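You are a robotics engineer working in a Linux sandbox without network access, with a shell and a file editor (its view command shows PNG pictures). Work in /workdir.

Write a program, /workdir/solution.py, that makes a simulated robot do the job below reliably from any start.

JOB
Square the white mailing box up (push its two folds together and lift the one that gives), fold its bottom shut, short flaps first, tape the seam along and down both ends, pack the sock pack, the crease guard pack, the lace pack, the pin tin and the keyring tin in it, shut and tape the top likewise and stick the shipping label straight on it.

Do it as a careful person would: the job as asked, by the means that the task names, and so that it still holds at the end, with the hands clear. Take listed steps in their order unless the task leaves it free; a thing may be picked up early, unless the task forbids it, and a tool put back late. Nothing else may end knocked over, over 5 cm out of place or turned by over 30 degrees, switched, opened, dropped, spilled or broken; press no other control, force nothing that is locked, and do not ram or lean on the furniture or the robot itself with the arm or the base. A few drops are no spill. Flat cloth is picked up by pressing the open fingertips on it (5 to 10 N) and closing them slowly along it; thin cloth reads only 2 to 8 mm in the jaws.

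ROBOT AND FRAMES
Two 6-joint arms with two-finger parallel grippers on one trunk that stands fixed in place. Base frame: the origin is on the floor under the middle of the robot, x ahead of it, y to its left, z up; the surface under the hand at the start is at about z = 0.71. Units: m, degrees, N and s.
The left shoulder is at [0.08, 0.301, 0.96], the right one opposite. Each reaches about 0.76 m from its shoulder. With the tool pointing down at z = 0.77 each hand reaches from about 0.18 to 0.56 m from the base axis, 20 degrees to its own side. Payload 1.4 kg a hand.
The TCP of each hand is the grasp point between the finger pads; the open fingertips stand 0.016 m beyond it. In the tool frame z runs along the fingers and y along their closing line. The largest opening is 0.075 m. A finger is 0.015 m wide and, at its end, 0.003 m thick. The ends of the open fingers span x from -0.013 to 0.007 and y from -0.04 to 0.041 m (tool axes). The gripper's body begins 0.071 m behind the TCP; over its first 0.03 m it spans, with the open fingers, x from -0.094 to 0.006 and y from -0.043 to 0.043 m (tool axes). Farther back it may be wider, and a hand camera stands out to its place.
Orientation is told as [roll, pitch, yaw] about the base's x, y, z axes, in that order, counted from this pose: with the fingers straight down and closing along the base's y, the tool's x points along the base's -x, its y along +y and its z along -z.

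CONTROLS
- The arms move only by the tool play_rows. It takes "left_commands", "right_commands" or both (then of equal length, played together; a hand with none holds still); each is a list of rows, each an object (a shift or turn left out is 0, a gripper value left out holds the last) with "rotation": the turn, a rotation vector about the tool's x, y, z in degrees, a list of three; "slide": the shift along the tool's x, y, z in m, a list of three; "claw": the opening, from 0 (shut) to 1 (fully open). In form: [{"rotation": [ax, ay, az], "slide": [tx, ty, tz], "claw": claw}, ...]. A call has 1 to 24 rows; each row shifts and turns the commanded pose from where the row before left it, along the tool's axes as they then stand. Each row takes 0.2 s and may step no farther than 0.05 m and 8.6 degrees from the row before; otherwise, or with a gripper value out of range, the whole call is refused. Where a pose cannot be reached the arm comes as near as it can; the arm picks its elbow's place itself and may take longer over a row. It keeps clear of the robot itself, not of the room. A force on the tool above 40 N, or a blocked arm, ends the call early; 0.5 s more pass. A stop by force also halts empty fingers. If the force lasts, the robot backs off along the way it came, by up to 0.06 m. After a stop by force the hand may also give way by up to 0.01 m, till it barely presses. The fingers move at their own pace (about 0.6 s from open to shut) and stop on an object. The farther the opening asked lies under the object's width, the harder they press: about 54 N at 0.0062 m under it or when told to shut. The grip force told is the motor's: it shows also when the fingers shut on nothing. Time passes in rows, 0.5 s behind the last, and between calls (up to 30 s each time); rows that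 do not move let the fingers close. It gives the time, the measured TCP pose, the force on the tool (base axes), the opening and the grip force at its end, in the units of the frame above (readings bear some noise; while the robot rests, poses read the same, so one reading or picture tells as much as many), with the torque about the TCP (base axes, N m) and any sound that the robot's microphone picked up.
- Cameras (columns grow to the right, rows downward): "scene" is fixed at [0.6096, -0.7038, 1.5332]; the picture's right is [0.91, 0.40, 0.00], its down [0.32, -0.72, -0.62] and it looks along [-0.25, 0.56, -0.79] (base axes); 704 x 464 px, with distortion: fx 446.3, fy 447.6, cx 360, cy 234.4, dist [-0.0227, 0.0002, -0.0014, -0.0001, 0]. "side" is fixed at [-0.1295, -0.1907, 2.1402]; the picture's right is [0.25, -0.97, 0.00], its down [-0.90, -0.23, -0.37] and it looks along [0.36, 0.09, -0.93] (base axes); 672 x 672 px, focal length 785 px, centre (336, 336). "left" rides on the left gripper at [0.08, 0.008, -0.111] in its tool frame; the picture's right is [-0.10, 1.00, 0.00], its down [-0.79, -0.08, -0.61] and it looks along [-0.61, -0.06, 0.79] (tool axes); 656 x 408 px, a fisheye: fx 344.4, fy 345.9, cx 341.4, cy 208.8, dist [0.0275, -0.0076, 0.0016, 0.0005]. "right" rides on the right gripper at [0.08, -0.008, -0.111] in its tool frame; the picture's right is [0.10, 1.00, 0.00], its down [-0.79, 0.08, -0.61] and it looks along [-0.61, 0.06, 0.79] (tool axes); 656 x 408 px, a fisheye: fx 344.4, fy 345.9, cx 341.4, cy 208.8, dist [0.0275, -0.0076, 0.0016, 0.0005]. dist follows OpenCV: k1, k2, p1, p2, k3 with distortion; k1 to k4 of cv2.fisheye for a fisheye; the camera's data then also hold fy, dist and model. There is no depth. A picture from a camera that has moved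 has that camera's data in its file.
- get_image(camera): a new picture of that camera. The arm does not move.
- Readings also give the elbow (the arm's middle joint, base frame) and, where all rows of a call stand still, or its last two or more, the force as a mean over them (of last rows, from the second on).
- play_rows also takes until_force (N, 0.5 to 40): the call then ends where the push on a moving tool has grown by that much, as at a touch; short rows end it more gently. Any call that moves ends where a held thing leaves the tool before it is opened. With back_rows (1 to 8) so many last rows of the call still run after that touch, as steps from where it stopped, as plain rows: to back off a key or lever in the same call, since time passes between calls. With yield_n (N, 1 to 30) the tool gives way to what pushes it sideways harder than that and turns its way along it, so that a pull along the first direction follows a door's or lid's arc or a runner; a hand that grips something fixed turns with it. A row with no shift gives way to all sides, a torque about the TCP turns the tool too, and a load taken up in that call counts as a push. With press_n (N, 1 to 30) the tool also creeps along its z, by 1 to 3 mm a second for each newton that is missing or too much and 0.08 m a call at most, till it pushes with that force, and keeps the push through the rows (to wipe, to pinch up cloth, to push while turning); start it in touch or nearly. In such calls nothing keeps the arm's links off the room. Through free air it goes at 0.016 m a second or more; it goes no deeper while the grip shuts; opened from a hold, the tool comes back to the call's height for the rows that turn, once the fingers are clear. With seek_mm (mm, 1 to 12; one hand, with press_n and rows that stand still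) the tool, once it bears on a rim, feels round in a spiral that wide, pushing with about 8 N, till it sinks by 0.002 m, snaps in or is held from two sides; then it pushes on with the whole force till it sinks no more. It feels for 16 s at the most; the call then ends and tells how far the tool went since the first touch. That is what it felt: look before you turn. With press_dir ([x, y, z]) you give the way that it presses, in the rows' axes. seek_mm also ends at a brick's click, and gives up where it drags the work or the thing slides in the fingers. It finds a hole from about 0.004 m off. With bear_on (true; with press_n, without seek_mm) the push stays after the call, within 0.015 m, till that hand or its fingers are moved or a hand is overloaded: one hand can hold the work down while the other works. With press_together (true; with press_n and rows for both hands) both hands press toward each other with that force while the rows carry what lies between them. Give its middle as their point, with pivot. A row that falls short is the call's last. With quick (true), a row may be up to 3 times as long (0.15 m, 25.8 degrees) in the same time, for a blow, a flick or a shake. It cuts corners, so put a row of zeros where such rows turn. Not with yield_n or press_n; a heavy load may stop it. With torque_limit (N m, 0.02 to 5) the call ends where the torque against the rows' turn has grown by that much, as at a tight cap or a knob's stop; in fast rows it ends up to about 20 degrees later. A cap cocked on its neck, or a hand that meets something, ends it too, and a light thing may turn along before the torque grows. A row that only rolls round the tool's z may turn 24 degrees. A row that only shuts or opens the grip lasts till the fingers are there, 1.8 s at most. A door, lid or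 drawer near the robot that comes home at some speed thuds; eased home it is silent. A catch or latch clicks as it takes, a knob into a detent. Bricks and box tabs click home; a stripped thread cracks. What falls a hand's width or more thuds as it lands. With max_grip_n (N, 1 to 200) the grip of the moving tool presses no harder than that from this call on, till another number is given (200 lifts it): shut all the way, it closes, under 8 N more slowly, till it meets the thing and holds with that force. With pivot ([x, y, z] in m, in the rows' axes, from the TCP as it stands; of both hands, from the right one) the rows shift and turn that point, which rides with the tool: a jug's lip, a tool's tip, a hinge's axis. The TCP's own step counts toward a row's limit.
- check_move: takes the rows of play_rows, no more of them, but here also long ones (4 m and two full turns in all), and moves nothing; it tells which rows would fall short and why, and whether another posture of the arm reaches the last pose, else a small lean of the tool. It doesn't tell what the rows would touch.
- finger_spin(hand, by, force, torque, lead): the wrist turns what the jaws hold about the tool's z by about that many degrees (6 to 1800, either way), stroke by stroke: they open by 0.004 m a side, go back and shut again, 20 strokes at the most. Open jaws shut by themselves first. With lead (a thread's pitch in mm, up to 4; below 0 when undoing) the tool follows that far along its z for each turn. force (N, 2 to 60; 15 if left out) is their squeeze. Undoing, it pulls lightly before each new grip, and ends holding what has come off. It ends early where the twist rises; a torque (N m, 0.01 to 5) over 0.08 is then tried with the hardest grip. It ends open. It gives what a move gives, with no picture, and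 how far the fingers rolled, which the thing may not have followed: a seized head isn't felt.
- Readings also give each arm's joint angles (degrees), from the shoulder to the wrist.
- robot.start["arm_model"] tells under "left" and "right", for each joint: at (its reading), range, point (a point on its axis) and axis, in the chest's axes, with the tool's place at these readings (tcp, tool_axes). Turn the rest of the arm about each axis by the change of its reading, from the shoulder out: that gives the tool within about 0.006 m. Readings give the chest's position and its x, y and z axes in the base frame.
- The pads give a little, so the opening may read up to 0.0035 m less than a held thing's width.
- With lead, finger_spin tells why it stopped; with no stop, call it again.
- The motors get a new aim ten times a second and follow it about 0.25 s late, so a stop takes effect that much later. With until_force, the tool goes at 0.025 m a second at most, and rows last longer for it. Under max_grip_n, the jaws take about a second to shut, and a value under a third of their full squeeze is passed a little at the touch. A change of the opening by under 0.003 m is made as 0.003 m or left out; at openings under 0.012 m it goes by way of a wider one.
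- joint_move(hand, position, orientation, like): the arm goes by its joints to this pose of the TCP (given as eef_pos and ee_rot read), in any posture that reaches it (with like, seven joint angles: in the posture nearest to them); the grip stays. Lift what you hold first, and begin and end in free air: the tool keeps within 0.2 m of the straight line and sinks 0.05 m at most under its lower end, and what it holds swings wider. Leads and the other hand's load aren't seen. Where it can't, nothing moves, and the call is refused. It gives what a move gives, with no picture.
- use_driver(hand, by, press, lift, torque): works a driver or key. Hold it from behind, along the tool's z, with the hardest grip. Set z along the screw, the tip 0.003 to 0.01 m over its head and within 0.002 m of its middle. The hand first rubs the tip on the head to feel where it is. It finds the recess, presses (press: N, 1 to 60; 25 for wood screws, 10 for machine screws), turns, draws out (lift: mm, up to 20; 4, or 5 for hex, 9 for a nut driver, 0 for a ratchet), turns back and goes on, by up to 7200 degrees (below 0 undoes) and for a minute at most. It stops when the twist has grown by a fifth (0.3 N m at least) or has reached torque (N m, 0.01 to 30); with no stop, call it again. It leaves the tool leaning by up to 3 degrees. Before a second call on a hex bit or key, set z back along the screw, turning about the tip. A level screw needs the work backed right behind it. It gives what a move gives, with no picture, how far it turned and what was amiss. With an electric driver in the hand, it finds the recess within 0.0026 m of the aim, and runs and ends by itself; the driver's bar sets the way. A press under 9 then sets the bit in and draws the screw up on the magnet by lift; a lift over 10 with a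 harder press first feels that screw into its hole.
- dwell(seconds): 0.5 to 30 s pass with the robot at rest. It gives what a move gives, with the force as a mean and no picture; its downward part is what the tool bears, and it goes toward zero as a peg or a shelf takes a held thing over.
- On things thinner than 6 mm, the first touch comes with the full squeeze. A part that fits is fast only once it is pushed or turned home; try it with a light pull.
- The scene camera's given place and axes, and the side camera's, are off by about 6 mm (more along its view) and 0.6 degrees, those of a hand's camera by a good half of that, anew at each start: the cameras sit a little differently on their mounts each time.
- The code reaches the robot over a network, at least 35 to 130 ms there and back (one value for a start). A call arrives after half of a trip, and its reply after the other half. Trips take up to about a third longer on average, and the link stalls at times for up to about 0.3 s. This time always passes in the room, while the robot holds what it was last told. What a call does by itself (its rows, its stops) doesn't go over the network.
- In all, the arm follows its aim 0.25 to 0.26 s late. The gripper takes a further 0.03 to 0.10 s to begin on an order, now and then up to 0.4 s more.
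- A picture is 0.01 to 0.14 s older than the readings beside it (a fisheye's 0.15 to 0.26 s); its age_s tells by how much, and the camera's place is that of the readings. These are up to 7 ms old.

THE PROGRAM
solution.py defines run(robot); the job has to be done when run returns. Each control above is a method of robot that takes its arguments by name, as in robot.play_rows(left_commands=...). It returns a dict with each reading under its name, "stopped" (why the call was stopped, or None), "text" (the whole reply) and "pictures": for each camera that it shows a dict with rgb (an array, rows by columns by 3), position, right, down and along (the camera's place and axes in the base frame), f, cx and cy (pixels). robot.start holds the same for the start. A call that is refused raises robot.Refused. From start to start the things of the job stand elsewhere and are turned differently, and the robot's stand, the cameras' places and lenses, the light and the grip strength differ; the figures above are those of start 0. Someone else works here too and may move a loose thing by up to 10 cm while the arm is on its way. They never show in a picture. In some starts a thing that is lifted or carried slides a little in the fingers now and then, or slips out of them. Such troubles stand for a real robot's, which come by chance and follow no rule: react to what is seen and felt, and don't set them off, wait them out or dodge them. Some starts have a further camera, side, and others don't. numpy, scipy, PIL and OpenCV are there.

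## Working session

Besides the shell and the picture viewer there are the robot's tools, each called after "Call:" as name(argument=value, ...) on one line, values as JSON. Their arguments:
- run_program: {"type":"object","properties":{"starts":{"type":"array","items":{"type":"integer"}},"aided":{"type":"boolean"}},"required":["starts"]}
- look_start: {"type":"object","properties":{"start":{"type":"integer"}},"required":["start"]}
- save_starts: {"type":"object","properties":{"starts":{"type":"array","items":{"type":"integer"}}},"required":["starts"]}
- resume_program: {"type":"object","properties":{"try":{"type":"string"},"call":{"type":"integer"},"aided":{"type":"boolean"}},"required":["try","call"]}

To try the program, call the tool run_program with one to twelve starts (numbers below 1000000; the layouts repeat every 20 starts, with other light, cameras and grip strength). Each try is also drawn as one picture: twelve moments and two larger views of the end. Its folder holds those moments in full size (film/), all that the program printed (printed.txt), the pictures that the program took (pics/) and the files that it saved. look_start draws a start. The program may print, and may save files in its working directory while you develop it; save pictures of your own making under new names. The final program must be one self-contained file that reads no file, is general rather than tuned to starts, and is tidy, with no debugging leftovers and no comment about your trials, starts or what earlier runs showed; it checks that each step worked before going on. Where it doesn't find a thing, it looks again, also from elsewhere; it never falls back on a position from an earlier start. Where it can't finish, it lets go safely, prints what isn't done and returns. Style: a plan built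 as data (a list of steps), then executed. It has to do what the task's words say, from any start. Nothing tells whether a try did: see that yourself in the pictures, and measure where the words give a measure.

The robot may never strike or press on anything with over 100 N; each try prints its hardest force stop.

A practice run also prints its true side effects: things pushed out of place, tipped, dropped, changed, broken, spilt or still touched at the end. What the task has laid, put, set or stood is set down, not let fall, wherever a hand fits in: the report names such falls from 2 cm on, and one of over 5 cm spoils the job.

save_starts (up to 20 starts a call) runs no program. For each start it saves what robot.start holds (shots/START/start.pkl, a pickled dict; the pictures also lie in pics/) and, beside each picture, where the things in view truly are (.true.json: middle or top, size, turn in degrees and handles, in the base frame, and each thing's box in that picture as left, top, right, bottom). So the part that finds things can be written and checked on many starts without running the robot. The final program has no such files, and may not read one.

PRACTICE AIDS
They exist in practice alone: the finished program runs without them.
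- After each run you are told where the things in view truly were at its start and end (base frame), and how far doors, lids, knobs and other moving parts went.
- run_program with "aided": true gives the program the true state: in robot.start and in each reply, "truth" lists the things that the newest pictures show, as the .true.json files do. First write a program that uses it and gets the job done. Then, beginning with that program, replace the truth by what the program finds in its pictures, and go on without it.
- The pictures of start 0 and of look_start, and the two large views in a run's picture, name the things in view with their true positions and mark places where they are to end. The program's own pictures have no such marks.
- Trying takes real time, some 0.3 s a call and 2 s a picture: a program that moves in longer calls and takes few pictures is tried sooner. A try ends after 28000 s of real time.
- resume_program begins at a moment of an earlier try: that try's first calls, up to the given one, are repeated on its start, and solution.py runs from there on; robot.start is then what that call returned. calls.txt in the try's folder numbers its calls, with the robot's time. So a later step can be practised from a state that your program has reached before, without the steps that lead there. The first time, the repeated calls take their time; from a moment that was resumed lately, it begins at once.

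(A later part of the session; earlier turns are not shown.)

```bash
cd /workdir && wc -l src/*.py dev/*.py tools/*.py && ls && nproc && free -g && df -h . | tail -1
```

```text
   286 src/10_kinematics.py
   214 src/20_cameras.py
   201 src/30_body.py
   173 src/40_room.py
   168 src/50_moves.py
    47 src/52_sight.py
     9 src/53_find.py
   191 src/55_square.py
   114 src/60_box.py
   139 src/62_flaps.py
   215 src/65_tape.py
   144 src/70_pack.py
    75 src/75_label.py
   106 src/90_plan.py
    12 dev/a1.py
    10 dev/a10.py
    13 dev/a2.py
    13 dev/a3.py
    13 dev/a4.py
    31 dev/a5.py
    14 dev/a6.py
    30 dev/a7.py
    40 dev/a8.py
    25 dev/a9.py
    10 dev/b1.py
    18 dev/b2.py
     8 dev/b3.py
    20 dev/b4.py
    11 dev/c1.py
    13 dev/c2.py
     8 dev/c3.py
    30 dev/cam.py
    18 dev/e1.py
    22 dev/e2.py
     5 dev/env.py
     1 dev/full.py
   189 dev/hooks.py
   235 dev/hooks_v2.py
    16 dev/k1.py
    10 dev/k2.py
    15 dev/k3.py
    18 dev/k4.py
    47 dev/kin.py
     6 dev/l1.py
     8 dev/layouts.py
    32 dev/lib0.py
    36 dev/lib1.py
    33 dev/looks.py
    25 dev/ortho.py
    63 dev/sfm.py
    96 dev/sim.py
     2 dev/t1.py
     5 dev/t10.py
    29 dev/t11.py
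     4 dev/t12.py
     9 dev/t13.py
    16 dev/t14.py
    20 dev/t15.py
    15 dev/t16.py
     9 dev/t17.py
     6 dev/t18.py
     4 dev/t2.py
    22 dev/t20.py
    15 dev/t21.py
    19 dev/t3.py
     7 dev/t4.py
    31 dev/t5.py
    11 dev/t6.py
     7 dev/t7.py
    12 dev/t8.py
    15 dev/t9.py
    16 dev/x1.py
    31 dev/x10.py
    18 dev/x11.py
     7 dev/x12.py
    38 dev/x13.py
    19 dev/x14.py
     4 dev/x15.py
     5 dev/x16.py
     5 dev/x17.py
     8 dev/x18.py
    16 dev/x19.py
    26 dev/x2.py
    13 dev/x20.py
    22 dev/x21.py
    36 dev/x22.py
    29 dev/x23.py
    29 dev/x24.py
     8 dev/x25.py
     9 dev/x26.py
     8 dev/x27.py
    10 dev/x28.py
    12 dev/x29.py
    25 dev/x3.py
    17 dev/x30.py
    23 dev/x31.py
     6 dev/x32.py
     3 dev/x33.py
    17 dev/x4.py
    13 dev/x40.py
    13 dev/x5.py
    27 dev/x6.py
     6 dev/x7.py
    29 dev/x8.py
    18 dev/x9.py
     4 tools/build.py
    17 tools/mont.py
  4121 total
dev
pics
runs
shots
solution.py
src
src_085
src_v1
src_v2
start0
state
tools
view
2
               total        used        free      shared  buff/cache   available
Mem:               3           0           3           0           0           3
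Swap:              0           0           0
/dev/vda        252G   14G   68G  18% /
```

```bash
cd /workdir && cat src/65_tape.py
```

```text
# ---------------------------------------------------------------- the tape gun

# The gun's axes: the origin is in the middle of the roll, x points from the handle to the head, z is up when it lies.
ROLLER, ROLLER_RADIUS = vec(0.105, -0.0608, 0), 0.012
GUN_CENTRE, GUN_WEIGHT = vec(-0.01, -0.012, 0), 4.3
ROLL_GRIP = Pose(0.036 * rz(75) @ X, axes_from(rz(75) @ -X, rz(75) @ Y))
TAPING_GRIP = Pose((-0.15, -0.028, 0), ry(40))
GUN_BALLS = np.array([(0.03 * cos(a), 0.03 * sin(a), 0, 0.03) for a in range(0, 360, 60)] + [(x, -0.028, 0, 0.016) for x in (-0.175, -0.125, -0.08)]
                     + [(0.1, -0.055, z, 0.018) for z in (-0.012, 0.012)] + [(0.07, -0.045, 0, 0.025)])
GUN_PARTS = [*(Block(Pose(R=rz(angle)), (0.102, 0.042, 0.056)) for angle in (0, 45, 90, 135)),
             block_between((-0.19, -0.04, -0.029), (-0.04, -0.016, 0.017)), block_between((0.04, -0.075, -0.029), (0.12, -0.02, 0.028))]


def lifting_grip(bench):
    """Where the gun lies near the robot, the right hand leans farther, so that its camera clears the trunk."""
    cramped = np.interp(bench.homes[GUN].p[0], (0.335, 0.375), (1, 0))
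    return Pose((-0.105, -0.028, 0.005 * cramped - 0.002), tool_axes(0, 8 + 8 * cramped, 0))


def grip_gun(bench, hand, gun, grip):
    """The right hand takes the gun by its handle, the left one by its roll."""
    body, width = bench.body, 0.023 if hand == 'right' else 0.051
    body.settle([hand])
    body.move({hand: gun @ grip}, step=0.015)
    body.grip([hand], 0)
    note('gripped', hand, body.arms[hand].width, verbose=1) #DEV
    load = Load(GUN, grip, width, GUN_BALLS, GUN_WEIGHT, GUN_CENTRE, ROLLER)
    if not load.fills(body.arms[hand]):
        raise Failed(f'the {hand} hand has missed the tape gun')
    bench.load(OTHER[hand], None)
    bench.load(hand, load)


def take_gun(bench):
    find(bench, GUN)
    gun, grip = bench.things[GUN].pose, lifting_grip(bench)
    bench.travel({'right': gun @ grip @ Pose(-0.06 * Z)}, claw=0.05)
    confirm(bench, GUN)
    grip_gun(bench, 'right', gun, grip)
    bench.body.must(bench.body.move({'right': (gun @ grip).shifted(0.09 * Z)}, step=0.012))


def put_gun_back(bench):
    body, home = bench.body, bench.homes[GUN]
    bench.travel({'right': (home @ bench.loads['right'].grip).shifted(0.09 * Z)}, rest=2)
    look_at_grip(bench)
    grip = home @ bench.loads['right'].grip
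    body.move({'right': grip.shifted(0.012 * Z)}, step=0.015)
    body.settle(['right'], 0.003)
    body.move({'right': grip}, step=0.004)
    bench.load('right', None)
    bench.things[GUN] = bench.things[GUN].at(home)
    body.stay(['right'], rest=2)
    body.grip(['right'], 0.05)
    body.move({'right': grip @ Pose(-0.07 * Z)}, step=0.015)


def meeting_place(bench, grips):
    """A pose of the gun, in free air, in which both hands can hold it so without a great load on their wrists."""
    blocks = bench.obstacles()

    def poses(rows):
        return Pose(rows[..., :3], rz(rows[..., 3]) @ ry(rows[..., 4]) @ rx(rows[..., 5]))

    def score(rows):
        gun, margins, effort = poses(rows[:, None]), [], 0
        for hand, grip in grips.items():
            arm = bench.body.arms[hand]
            q = arm.roughly(gun @ grip @ Pose([0 * Z, -0.06 * Z]))
            droop = np.linalg.norm(joint_torques(hand, q, [(grip.inverse()(GUN_CENTRE), -GUN_WEIGHT * Z)]) / STIFFNESS, axis=-1)
            margins += [joint_margin(q) / 20, arm_balls(arm, q, 0.05).clear_of(blocks) / 0.05, (9 - droop) / 3]
            effort = effort + np.abs(q[:, 1] - arm.goal).max(axis=1) / 1500
        margins.append(Balls(gun(GUN_BALLS[:, :3])[:, None], GUN_BALLS[:, 3]).clear_of(blocks) / 0.05)
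        return np.minimum(np.min(np.broadcast_arrays(*margins), axis=(0, 2)), 1) - effort - (rows[:, 2] - 1) / 2

    best, margin = search(score, (0.3, -0.2, 0.93, -180, -60, -180), (0.55, 0.15, 1.2, 180, 90, 180), count=400)
    note('meet', best, margin, verbose=1) #DEV
    return poses(best)


def pass_gun(bench, taker, grip):
    body, giver = bench.body, OTHER[taker]
    bench.retire([taker])
    bench.travel({giver: meeting_place(bench, {giver: bench.loads[giver].grip, taker: grip}) @ bench.loads[giver].grip})
    body.settle([giver], 0.003)
    bench.keep_hold(giver)
    if giver == 'right':
        look_at_grip(bench)
    gun = body.pose(giver) @ bench.loads[giver].grip.inverse()
    bench.travel({taker: gun @ grip @ Pose(-0.06 * Z)}, claw=0.075)
    grip_gun(bench, taker, gun, grip)
    body.stay(HANDS, claw={giver: 0.075, taker: 0}, rest=4)
    body.move({giver: body.goal(giver) @ Pose(-0.06 * Z)}, step=0.015)
    bench.keep_hold(taker)
    bench.retire([giver])


def gun_is_ready(bench):
    return bench.holder(GUN) == 'right' and bench.loads['right'].grip.R[2, 2] > 0


def fetch_gun(bench):
    """Only the right hand reaches the gun. To tape, it has to hold it from the side on which it lay, so the left hand turns it over."""
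    if not bench.holder(GUN):
        take_gun(bench)
    if bench.holder(GUN) == 'right':
        pass_gun(bench, 'left', ROLL_GRIP)
    pass_gun(bench, 'right', TAPING_GRIP)


def return_gun(bench):
    if gun_is_ready(bench):
        pass_gun(bench, 'left', ROLL_GRIP)
    if bench.holder(GUN) == 'left':
        pass_gun(bench, 'right', lifting_grip(bench))
    if not bench.holder(GUN):
        take_gun(bench)
    put_gun_back(bench)


def gun_is_home(bench):
    return not bench.holder(GUN) and is_near(bench.things[GUN].pose, bench.homes[GUN], 0.03, 12)


# A leg of a stroke: how far the roller is to the right of the box's middle and above its flaps, by what angle the handle
# goes ahead, and the push to the right and upward. The roller rounds the edges in the air, where a push would throw it off.
END, ON_END, ON_TOP = LENGTH / 2 + CARD, LENGTH / 2 + CARD + ROLLER_RADIUS, ROLLER_RADIUS
ONTO_THE_LEFT_END = [(-ON_END, -0.05, 11, push, 0) for push in (0.5, 3.5, 4.5, 5.2, 5.8, 6.4)]
DOWN_THE_RIGHT_END = [(END, ON_TOP + 0.008, 47, 0, 0), (ON_END + 0.014, 0.004, 52, 0, 0), (ON_END + 0.014, -0.014, 57, 0, 0),
                      (ON_END, -0.016, 57, -0.5, 0)] + [(ON_END, -depth, 57, -4.8, 0) for depth in (0.018, 0.034, 0.048)]
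CUTTING = [(ON_END, -0.05, lead, -3.5, 0) for lead in (49, 42, 36, 31)]


def up_the_left_end(push):
    return ([(-ON_END, -depth, lead, push, 0) for depth, lead in ((0.036, 12), (0.022, 15), (0.01, 19))]
            + [(-ON_END, -0.008, 21, 0.5, 0), (-ON_END - 0.002, ON_TOP, 28, 0, 0), (-END, ON_TOP + 0.009, 36, 0, 0)])


def along_the_top(start):
    stops = between(start, END - 0.012, 0.028)
    return ([(start, ON_TOP + 0.01, 41, 0, 0), (start, ON_TOP, 43, 0, -0.5)] + [(along, ON_TOP, 44, 0, -5) for along in stops]
            + [(stops[-1], ON_TOP, 45, 0, -0.5)])


def taping(bench, along, up, lead):
    """The pose of the right hand that holds the gun so."""
    axes = np.column_stack([-Z, X, -Y]) @ rz(lead)
    return bench.box.pose @ Pose(triple(-along, 0, DECK + up), axes) @ Pose(-ROLLER) @ bench.loads['right'].grip


def roll_along(bench, legs, until=None):
    """Run the roller through legs, or till a sound is heard, and steer it along the seam. Gives the leg with that sound.

    The left hand, which bears on the box, pushes back."""
    body, box, arm = bench.body, bench.box, bench.body.arms['right']
    inside, hold, bearing = box.pose.inverse(), body.goal('left'), body.arms['left'].push[2] * Z
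    for leg in legs:
        aside = inside(arm.target(arm.contact))[1] - 0.6 * inside(arm.pose(arm.contact))[1]
        path = straight(body.goal('right'), taping(bench, *leg[:3]).shifted(aside * box.pose.axis(1)), 0.008, least=4)
        pushes = stretched([arm.push, leg[4] * Z - leg[3] * box.pose.axis(0)], len(path))
        body.must(body.follow({'right': path, 'left': [hold] * len(path)}, {'right': pushes, 'left': bearing - pushes * (1, 1, 0)}, rest=1))
        note('leg', *(np.array(leg) * (1000, 1000, 1, 1, 1)).round().astype(int), ((inside(arm.pose(arm.contact)) - DECK * Z) * (-1000, 1000, 1000)).round().astype(int), (body.arms['left'].miss * 1000).round().astype(int), body.heard, verbose=1) #DEV
        if np.linalg.norm(arm.miss) > 0.03:
            raise Failed('the tape gun ran off the box')
        if until and until in body.heard:
            return leg


def finish_strip(bench, start):
    """Lay tape on the top and down the right end, and cut it there by tipping the blade onto it."""
    try:
        roll_along(bench, along_the_top(start) + DOWN_THE_RIGHT_END)
    except Failed:
        roll_along(bench, DOWN_THE_RIGHT_END)
    cut = roll_along(bench, CUTTING, until='snap')
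    roll_along(bench, [(*(cut or CUTTING[-1])[:3], 0, 0), (ON_END + 0.03, -0.04, 40, 0, 0)])
    bench.body.withdraw({'left': 0.04 * Z})
    if not cut:
        raise Failed('the tape was not cut')


def tack_seam(bench):
    """A short strip keeps the flaps shut, so that the left hand can leave the seam to the gun."""
    bench.travel({'right': taping(bench, ON_END + 0.04, 0.01, 45)}, rest=2)
    look_at_grip(bench)
    press_seam(bench, 0.065)
    bench.travel({'right': taping(bench, 0.08, ON_TOP + 0.025, 43)})
    bench.body.settle(['right'], 0.003)
    finish_strip(bench, 0.08)


def tape_seam(bench):
    """One strip from down the left end to down the right one. Only a steep gun gets its roller far down the left end."""
    body, box = bench.body, bench.box
    bench.retire(['left'])
    bench.travel({'right': taping(bench, -ON_END - 0.03, -0.04, 13)}, rest=2)
    look_at_grip(bench)
    legs = ONTO_THE_LEFT_END[:1] + up_the_left_end(0) + along_the_top(0.02 - END)[:5]
    gun = bench.balls('right', body.arms['right'].roughly(taping(bench, *np.transpose(legs)[:3])))
    spot, weight = partial(touching, box.pose((0.084, 0.075, DECK)), -Z), (14 if box.top[2] > 0 else 17) * -Z
    axes = leaning(box.pose.axis(1) + 0.5 * box.pose.axis(0), 10, box.pose.axis(0))
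    bearing = spot(bench.posture('left', spot, [box], axes, (15, 15, 100), others=gun, push=weight))
    bench.travel({'left': bearing.shifted(0.025 * Z)}, claw=0)
    confirm(bench, 'box')
    body.move({'right': taping(bench, -ON_END - 0.012, -0.05, 11)}, step=0.01)
    body.settle(HANDS, 0.003)
    body.move({'left': bearing}, step=0.008)
    body.move({'left': bearing}, {'left': weight}, rest=1)
    stuck = roll_along(bench, ONTO_THE_LEFT_END, until='rip')
    if not stuck:
        raise Failed('the tape did not stick to the left end')
    roll_along(bench, up_the_left_end(max(stuck[3], 4.5)))
    finish_strip(bench, 0.02 - END)
```

```bash
cd /workdir && cat src/30_body.py src/50_moves.py
```

```text
# ---------------------------------------------------------------- moving and looking

def straight(start, end, step=0.03, swing=6.0, least=1):
    """Poses along a straight line, without the first."""
    distance, angle = start.gap(end)
    count = int(np.ceil(max(distance / step, angle / swing, least, 1)))
    return [start.toward(end, i / count) for i in range(1, count + 1)]


def stretched(path, count):
    """A path of joint angles spread over `count` rows, without its first point."""
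    path = np.array(path)
    at = np.linspace(0, len(path) - 1, count + 1)[1:]
    return np.column_stack([np.interp(at, np.arange(len(path)), column) for column in path.T])


def for_hand(value, hand):
    return value[hand] if isinstance(value, dict) else value


class Body:
    """Both arms and all cameras. Poses given to it are true poses; it allows for friction and load."""

    def __init__(self, robot):
        self.robot = robot
        self.arms = {hand: Arm(hand, robot.start) for hand in HANDS}
        self.lenses = {hand: View(hand, robot.start['pictures'][hand]) for hand in HANDS}
        self.interrupted = None
        self.heard = ''

    def call(self, control, **arguments):
        reply = getattr(self.robot, control)(**arguments)
        for arm in self.arms.values():
            arm.read(reply)
        self.heard = str(reply.get('heard'))
        return reply

    def pose(self, hand):
        return self.arms[hand].pose

    def goal(self, hand):
        return self.arms[hand].target

    def commands(self, hand, states):
        """Motor poses that bring the arm through states, a row each. The slow wrist joints are led."""
        arm, out = self.arms[hand], []
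        pace = np.gradient(np.vstack([arm.goal, states[:, :6]]), axis=0)[1:]
        pace[-1] = 0
        for q, push, lead in zip(states[:, :6], states[:, 6:], np.clip(pace * JOINT_LAG, -4, 4)):
            arm.slide = np.clip(arm.slide + (q - arm.goal) / 0.3, -1, 1)
            arm.goal, arm.push = q, push
            motors = q + lead + DEAD_BAND * arm.slide - arm.load(q, push) / STIFFNESS + arm.trim
            out.append(forward(hand, np.clip(motors, JOINT_LOW, JOINT_HIGH)))
        return out

    def play(self, goals, claw=None, rest=0, **options):
        """Run states, a row each, on one or both arms. False if the robot cut the move short."""
        count = max(len(path) for path in goals.values())
        goals = {hand: stretched([self.arms[hand].state, *path], count) for hand, path in goals.items()}
        parts = np.array_split(np.arange(count), int(np.ceil((count + rest) / 22)))
        for part in parts:
            rows = self.rows({hand: path[part] for hand, path in goals.items()})
            for hand in rows:
                rows[hand] += [{} for _ in range(rest if part is parts[-1] else 0)]
                if claw is not None:
                    rows[hand][0]['claw'] = float(np.clip(for_hand(claw, hand) / 0.075, 0, 1))
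            if not self.send(rows, **options):
                return False
        return True

    def rows(self, goals):
        aims = {hand: [self.arms[hand].aim] + self.commands(hand, path) for hand, path in goals.items()}
        rows = {hand: [] for hand in goals}
        for steps in zip(*(zip(a, a[1:]) for a in aims.values())):
            gaps = [start.gap(end) for start, end in steps]
            parts = max(1, *(int(np.ceil(max(distance / 0.048, angle / 8.4))) for distance, angle in gaps))
            for hand, (start, end) in zip(aims, steps):
                between = [start.toward(end, k / parts) for k in range(parts)] + [end]
                for before, after in zip(between, between[1:]):
                    change = before.inverse() @ after
                    rows[hand].append({'slide': change.p.tolist(), 'rotation': turn_vector(change.R).tolist()})
                self.arms[hand].aim = end
        return rows

    def send(self, rows, **options):
        for first in range(0, max(map(len, rows.values())), 24):
            reply = self.call('play_rows', **{h + '_commands': r[first:first + 24] for h, r in rows.items()}, **options)
            short = [f'{key}: {value}' for key, value in reply.items() if 'out of reach' in key or 'short' in key]
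            if reply['stopped'] or short:
                self.interrupted = reply['stopped'] or short[0]
                for hand in rows:
                    self.take_up(hand)
                return False
        return True

    def must(self, finished):
        if not finished:
            raise Failed(f'a move was cut short ({self.interrupted})')

    def take_up(self, hand):
        """Make the robot's commanded pose known again after it changed it by itself."""
        arm = self.arms[hand]
        reply = self.call('dwell', seconds=0.5)
        arm.aim, arm.goal, arm.push, arm.trim, arm.slide = arm.reading, arm.q, np.zeros(3), np.zeros(6), np.zeros(6)
        try:
            self.call('joint_move', hand=hand, position=list(reply[hand + '_eef_pos']),
                      orientation=list(reply[hand + '_ee_rot']), like=list(reply[hand + '_joint angles']))
        except self.robot.Refused:
            pass

    def states(self, hand, poses, push=(0, 0, 0)):
        """The arm's states for poses and for one force, or a force for each pose."""
        poses = list(poses)
        states = np.array([self.arms[hand].solve(*pair) for pair in zip(poses, np.broadcast_to(push, (len(poses), 3)))])
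        if joint_margin(states[:, :6]).min() < -1.5:
            raise Failed(f'the {hand} hand cannot reach where it has to go')
        return states

    def follow(self, paths, push={}, **options):
        """Run tool poses, a row each."""
        return self.play({hand: self.states(hand, poses, push.get(hand, 0 * Z)) for hand, poses in paths.items()}, **options)

    def move(self, targets, push={}, step=0.03, swing=6.0, **options):
        """Straight lines to the targets, on which the pushes change evenly to the given ones."""
        change = max(np.linalg.norm(push.get(hand, 0 * Z) - self.arms[hand].push) for hand in targets)
        paths = {hand: straight(self.goal(hand), pose, step, swing, change / 3) for hand, pose in targets.items()}
        ramps = {hand: stretched([self.arms[hand].push, push.get(hand, 0 * Z)], len(path)) for hand, path in paths.items()}
        return self.follow(paths, ramps, **options)

    def swing(self, targets, **options):
        """To the targets with every joint turning evenly."""
        paths = {}
        for hand, pose in targets.items():
            start, end = self.arms[hand].state, self.states(hand, [pose])[0]
            paths[hand] = stretched([start, end], max(1, int(np.ceil(np.max(np.abs(end - start)[:6] / JOINT_PACE)))))
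        return self.play(paths, **options)

    def withdraw(self, shifts, **options):
        """Ease off what the hands push, then move them away."""
        self.move({hand: self.goal(hand) for hand in shifts})
        return self.move({hand: self.goal(hand).shifted(shift) for hand, shift in shifts.items()}, step=0.01, **options)

    def stay(self, hands, **options):
        return self.play({hand: [self.arms[hand].state] for hand in hands}, **options)

    def settle(self, hands, within=0.0015, tries=4):
        """Correct the commands until the joints stand at their goals. True if they do."""
        self.stay(hands, rest=1)
        for _ in range(tries):
            off = []
            for hand in hands:
                arm = self.arms[hand]
                distance, angle = forward(hand, arm.goal).gap(arm.reading)
                if distance > within or angle > 400 * within:
                    miss = np.clip(arm.goal - arm.q, -6, 6)
                    fix = np.abs(miss) > 0.15
                    arm.trim = arm.trim + 0.85 * miss * fix
                    arm.slide = np.where(fix, np.sign(miss), arm.slide)
                    off.append(hand)
            if not off:
                return True
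            self.stay(off, rest=2)
        return False

    def grip(self, hands, width, force=200):
        self.stay(hands, claw=width, rest=4, max_grip_n=force)

    def look(self, name):
        view = View(name, self.robot.get_image(camera=name)['pictures'][name])
        if name in HANDS and self.arms[name].mount is not None:
            view.pose = self.pose(name) @ self.arms[name].mount
        return view


def placed(hand, x, y, z, roll=0.0, pitch=0.0, yaw=0.0):
    """A pose given for the left hand, mirrored for the right one."""
    s = SIDE[hand]
    return Pose((x, s * y, z), tool_axes(s * roll, pitch, s * yaw))


OUTER_VIEWS = [(0.30, 0.42, 0.98, 0, 0, 0), (0.38, 0.44, 0.91, 0, 10, -55), (0.30, 0.32, 0.92, -40, -15, -30),
               (0.39, 0.36, 0.90, 10, 8, 25), (0.33, 0.36, 1.08, 0, -45, -25)]
INNER_VIEWS = [(0.30, 0.10, 0.98, 0, 0, 0), (0.33, 0.05, 0.91, -5, 0, -85), (0.33, 0.24, 0.98, 35, -25, 10),
               (0.35, 0.10, 0.90, 5, 0, 35), (0.30, 0.12, 0.95, -35, -10, 10)]
REST = (0.27, 0.45, 0.99, 0, -5, -15)


def survey(body):
    """Photograph the table from many postures and calibrate the arms by it. Gives the pictures."""
    shots = []
    body.swing({hand: placed(hand, *REST) for hand in HANDS}, claw=0.075)
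    for inner in HANDS:
        for near, far in zip(INNER_VIEWS, OUTER_VIEWS):
            body.swing({inner: placed(inner, *near), OTHER[inner]: placed(OTHER[inner], *far)}, rest=5)
            for hand, arm in body.arms.items():
                shots.append((body.look(hand), arm.link_angles(), arm.reading))
        body.swing({hand: placed(hand, *REST) for hand in HANDS})
    calibrate(body.arms, shots)
    return [view for view, _, _ in shots]


# ---------------------------------------------------------------- the workplace and free moves in it

GUN, FEEDER, BOARDS = 'tape gun', 'label feeder', ('prize board', 'work board')


class Load(NamedTuple):
    """A thing in a hand. The hand's grip, balls that fill the thing, and its two points are told in its own axes."""
    name: str
    grip: Pose
    width: float
    balls: np.ndarray
    weight: float = 0.0
    centre: np.ndarray = 0 * Z
    contact: np.ndarray = 0 * Z

    def fills(self, arm):
        return abs(arm.width - self.width + 0.001) < 0.006


class Bench:
    """The robot with what it knows of its workplace."""

    def __init__(self, body):
        self.body = body
        self.things = {}
        self.homes = {}
        self.loads = dict.fromkeys(HANDS)
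        self.taped = self.labelled = False
        self.attempt = 0

    @property
    def box(self):
        return self.things['box']

    @box.setter
    def box(self, box):
        self.things['box'] = box

    def holder(self, name):
        return next((hand for hand, load in self.loads.items() if load and load.name == name), None)

    def load(self, hand, load):
        """From now on the hand carries this load, or none."""
        arm = self.body.arms[hand]
        target, self.loads[hand] = arm.target, load
        arm.carried, arm.contact = ([(load.grip.inverse()(load.centre), -load.weight * Z)], load.grip.inverse()(load.contact)) if load else ([], TIP)
        arm.goal = arm.solve(target, arm.push)[:6]

    def obstacles(self, *without):
        return ROBOT_BLOCKS + [block for name, thing in self.things.items() if name not in without and not self.holder(name) for block in thing.blocks()]

    def balls(self, hand, q=None, width=None):
        """The arm with what it holds, where it stands unless joint angles are given."""
        arm, load = self.body.arms[hand], self.loads[hand]
        held = load and np.column_stack([load.grip.inverse()(load.balls[:, :3]), load.balls[:, 3]])
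        return arm_balls(arm, arm.goal if q is None else q, arm.width if width is None else width, held)

    def route(self, hand, goal, other):
        """A free path of joint angles to `goal`, straight or by way of two detours."""
        start, blocks = self.body.arms[hand].goal, self.obstacles()
        share = np.linspace(0, 1, 31)
        tents = np.array([np.interp(share, (0, 1 / 3, 2 / 3, 1), peak) for peak in ((0, 1, 0, 0), (0, 0, 1, 0))]).T

        def paths(detours):
            return start + share[:, None] * (goal - start) + tents @ detours.reshape(-1, 2, 6)

        def room(q):
            balls = self.balls(hand, q)
            return np.minimum(balls.clear_of(blocks), balls.apart_from(other) - 0.01)

        first, last = room(np.array([start, goal])) - 0.002
        wanted = np.minimum(0.025, np.minimum(first + 0.06 * share, last + 0.06 * (1 - share)))

        def score(detours):
            q = paths(detours)
            lack = np.maximum(wanted - room(q), np.maximum(-1.5 - joint_margin(q), 0) / 100).clip(0).max(axis=1)
            return -lack - np.abs(detours).mean(axis=1) * 1e-4

        detours = np.zeros(12)
        if score(detours[None])[0] < 0:
            span = np.tile(vec(35, 40, 50, 50, 40, 40), 2)
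            detours, best = search(score, -span, span, count=120)
            if best < -0.014:
                raise Failed(f'the {hand} hand finds no free way')
        path = paths(detours)[0]
        effort = np.cumsum(np.r_[0, np.max(np.abs(np.diff(path, axis=0)) / JOINT_PACE, axis=1) + 1e-6])
        at = np.linspace(0, effort[-1], int(np.ceil(effort[-1])) + 1)[1:]
        return np.column_stack([np.interp(at, effort, column) for column in path.T] + [0 * at] * 3)

    def travel(self, targets, claw=None, rest=0):
        """Bring the hands to poses in free air, together where they stay apart. Fingers shut first and open last."""
        body = self.body
        wanted = {hand: 0 if self.loads[hand] else body.arms[hand].width if claw is None else for_hand(claw, hand) for hand in targets}
        narrow = {hand: min(width, body.arms[hand].width) for hand, width in wanted.items()}
        for hand, width in narrow.items():
            body.arms[hand].width = width
        goals = {hand: body.states(hand, [pose])[0, :6] for hand, pose in targets.items()}
        standing = {hand: self.balls(hand) for hand in HANDS}
        order = sorted(goals, key=lambda hand: -self.balls(hand, goals[hand]).apart_from(standing[OTHER[hand]]))
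        paths = {}
        for hand in order:
            paths[hand] = self.route(hand, goals[hand], standing[OTHER[hand]])
            standing[hand] = self.balls(hand, goals[hand])
        turns = [{hand: path} for hand, path in paths.items()]
        if len(paths) == 2:
            left, right = (self.balls(hand, stretched([body.arms[hand].state, *paths[hand]], 30)[:, :6]) for hand in HANDS)
            if left.apart_from(right).min() > min(0.04, standing['left'].apart_from(standing['right']) - 0.002):
                turns = [paths]
        for moves in turns:
            body.must(body.play(moves, claw=None if claw is None else narrow, rest=rest * (wanted == narrow)))
        if wanted != narrow:
            body.stay(targets, claw=wanted, rest=3)

    def retire(self, hands=HANDS):
        self.travel({hand: placed(hand, *REST) for hand in hands})

    def keep_hold(self, hand):
        """Fails if the fingers show that they no longer have the load."""
        load = self.loads[hand]
        if not load.fills(self.body.arms[hand]):
            self.load(hand, None)
            raise Failed(f'the {load.name} is not in the {hand} hand')

    def back_off(self):
        """Get the hands out of whatever they touch, keeping what they carry."""
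        body = self.body
        for hand, arm in body.arms.items():
            with suppress(Failed):
                if self.loads[hand]:
                    self.keep_hold(hand)
            body.stay([hand], claw=None if self.loads[hand] else max(arm.width + 0.012, 0.03), rest=3)
        for hand in HANDS:
            back = Z if self.loads[hand] else unit(0.3 * Z - body.goal(hand).axis(2))
            for distance in 0.05, 0.025:
                with suppress(Failed):
                    if self.balls(hand).clear_of(self.obstacles()) < 0.04:
                        body.withdraw({hand: distance * back})

    def posture(self, hand, poses, boxes, axes, freedom, width=0.0, others=None, push=0 * Z):
        """The tool axes that leave the arm most room in `poses(axes)`, which are shared out among some states of the box.

        They differ from `axes` by no more than the angles of `freedom` about the tool's y, x and z. The command for a push
        lies well beyond the true pose, and the robot wants that clear of its trunk too."""
        arm, room = self.body.arms[hand], self.obstacles('box')
        scenes = [box.blocks() for box in boxes]
        others = self.balls(OTHER[hand]) if others is None else others

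        def turned(rows):
            return axes @ ry(rows[..., 0]) @ rx(rows[..., 1]) @ rz(rows[..., 2])

        def score(rows):
            q = arm.roughly(poses(turned(rows)[:, None]))
            balls = self.balls(hand, q, width)
            rest = balls.without_tips()
            parts = np.split(rest.centres, len(scenes), axis=1)
            own = np.hstack([Balls(part, rest.radii).clear_of(scene) for part, scene in zip(parts, scenes)])
            command = q - arm.load(q, push) / STIFFNESS
            margins = (joint_margin(q) / 12, rest.clear_of(room) / 0.02, own / 0.008, balls.apart_from(others) / 0.025,
                       joint_margin(command) / 6, self.balls(hand, command, width).clear_of(ROBOT_BLOCKS) / 0.012 - 0.8)
            return np.minimum(np.min(np.broadcast_arrays(*margins), axis=(0, 2)), 1) - np.hypot(rows[:, 0], rows[:, 1]) / 100 - np.abs(rows[:, 2]) / 1000

        best, margin = search(score, -np.array(freedom), freedom, count=100)
        note('posture', hand, best.round(), margin) #DEV
        if margin < -0.8:
            raise Failed(f'the {hand} hand finds no posture for its work')
        return turned(best)
```

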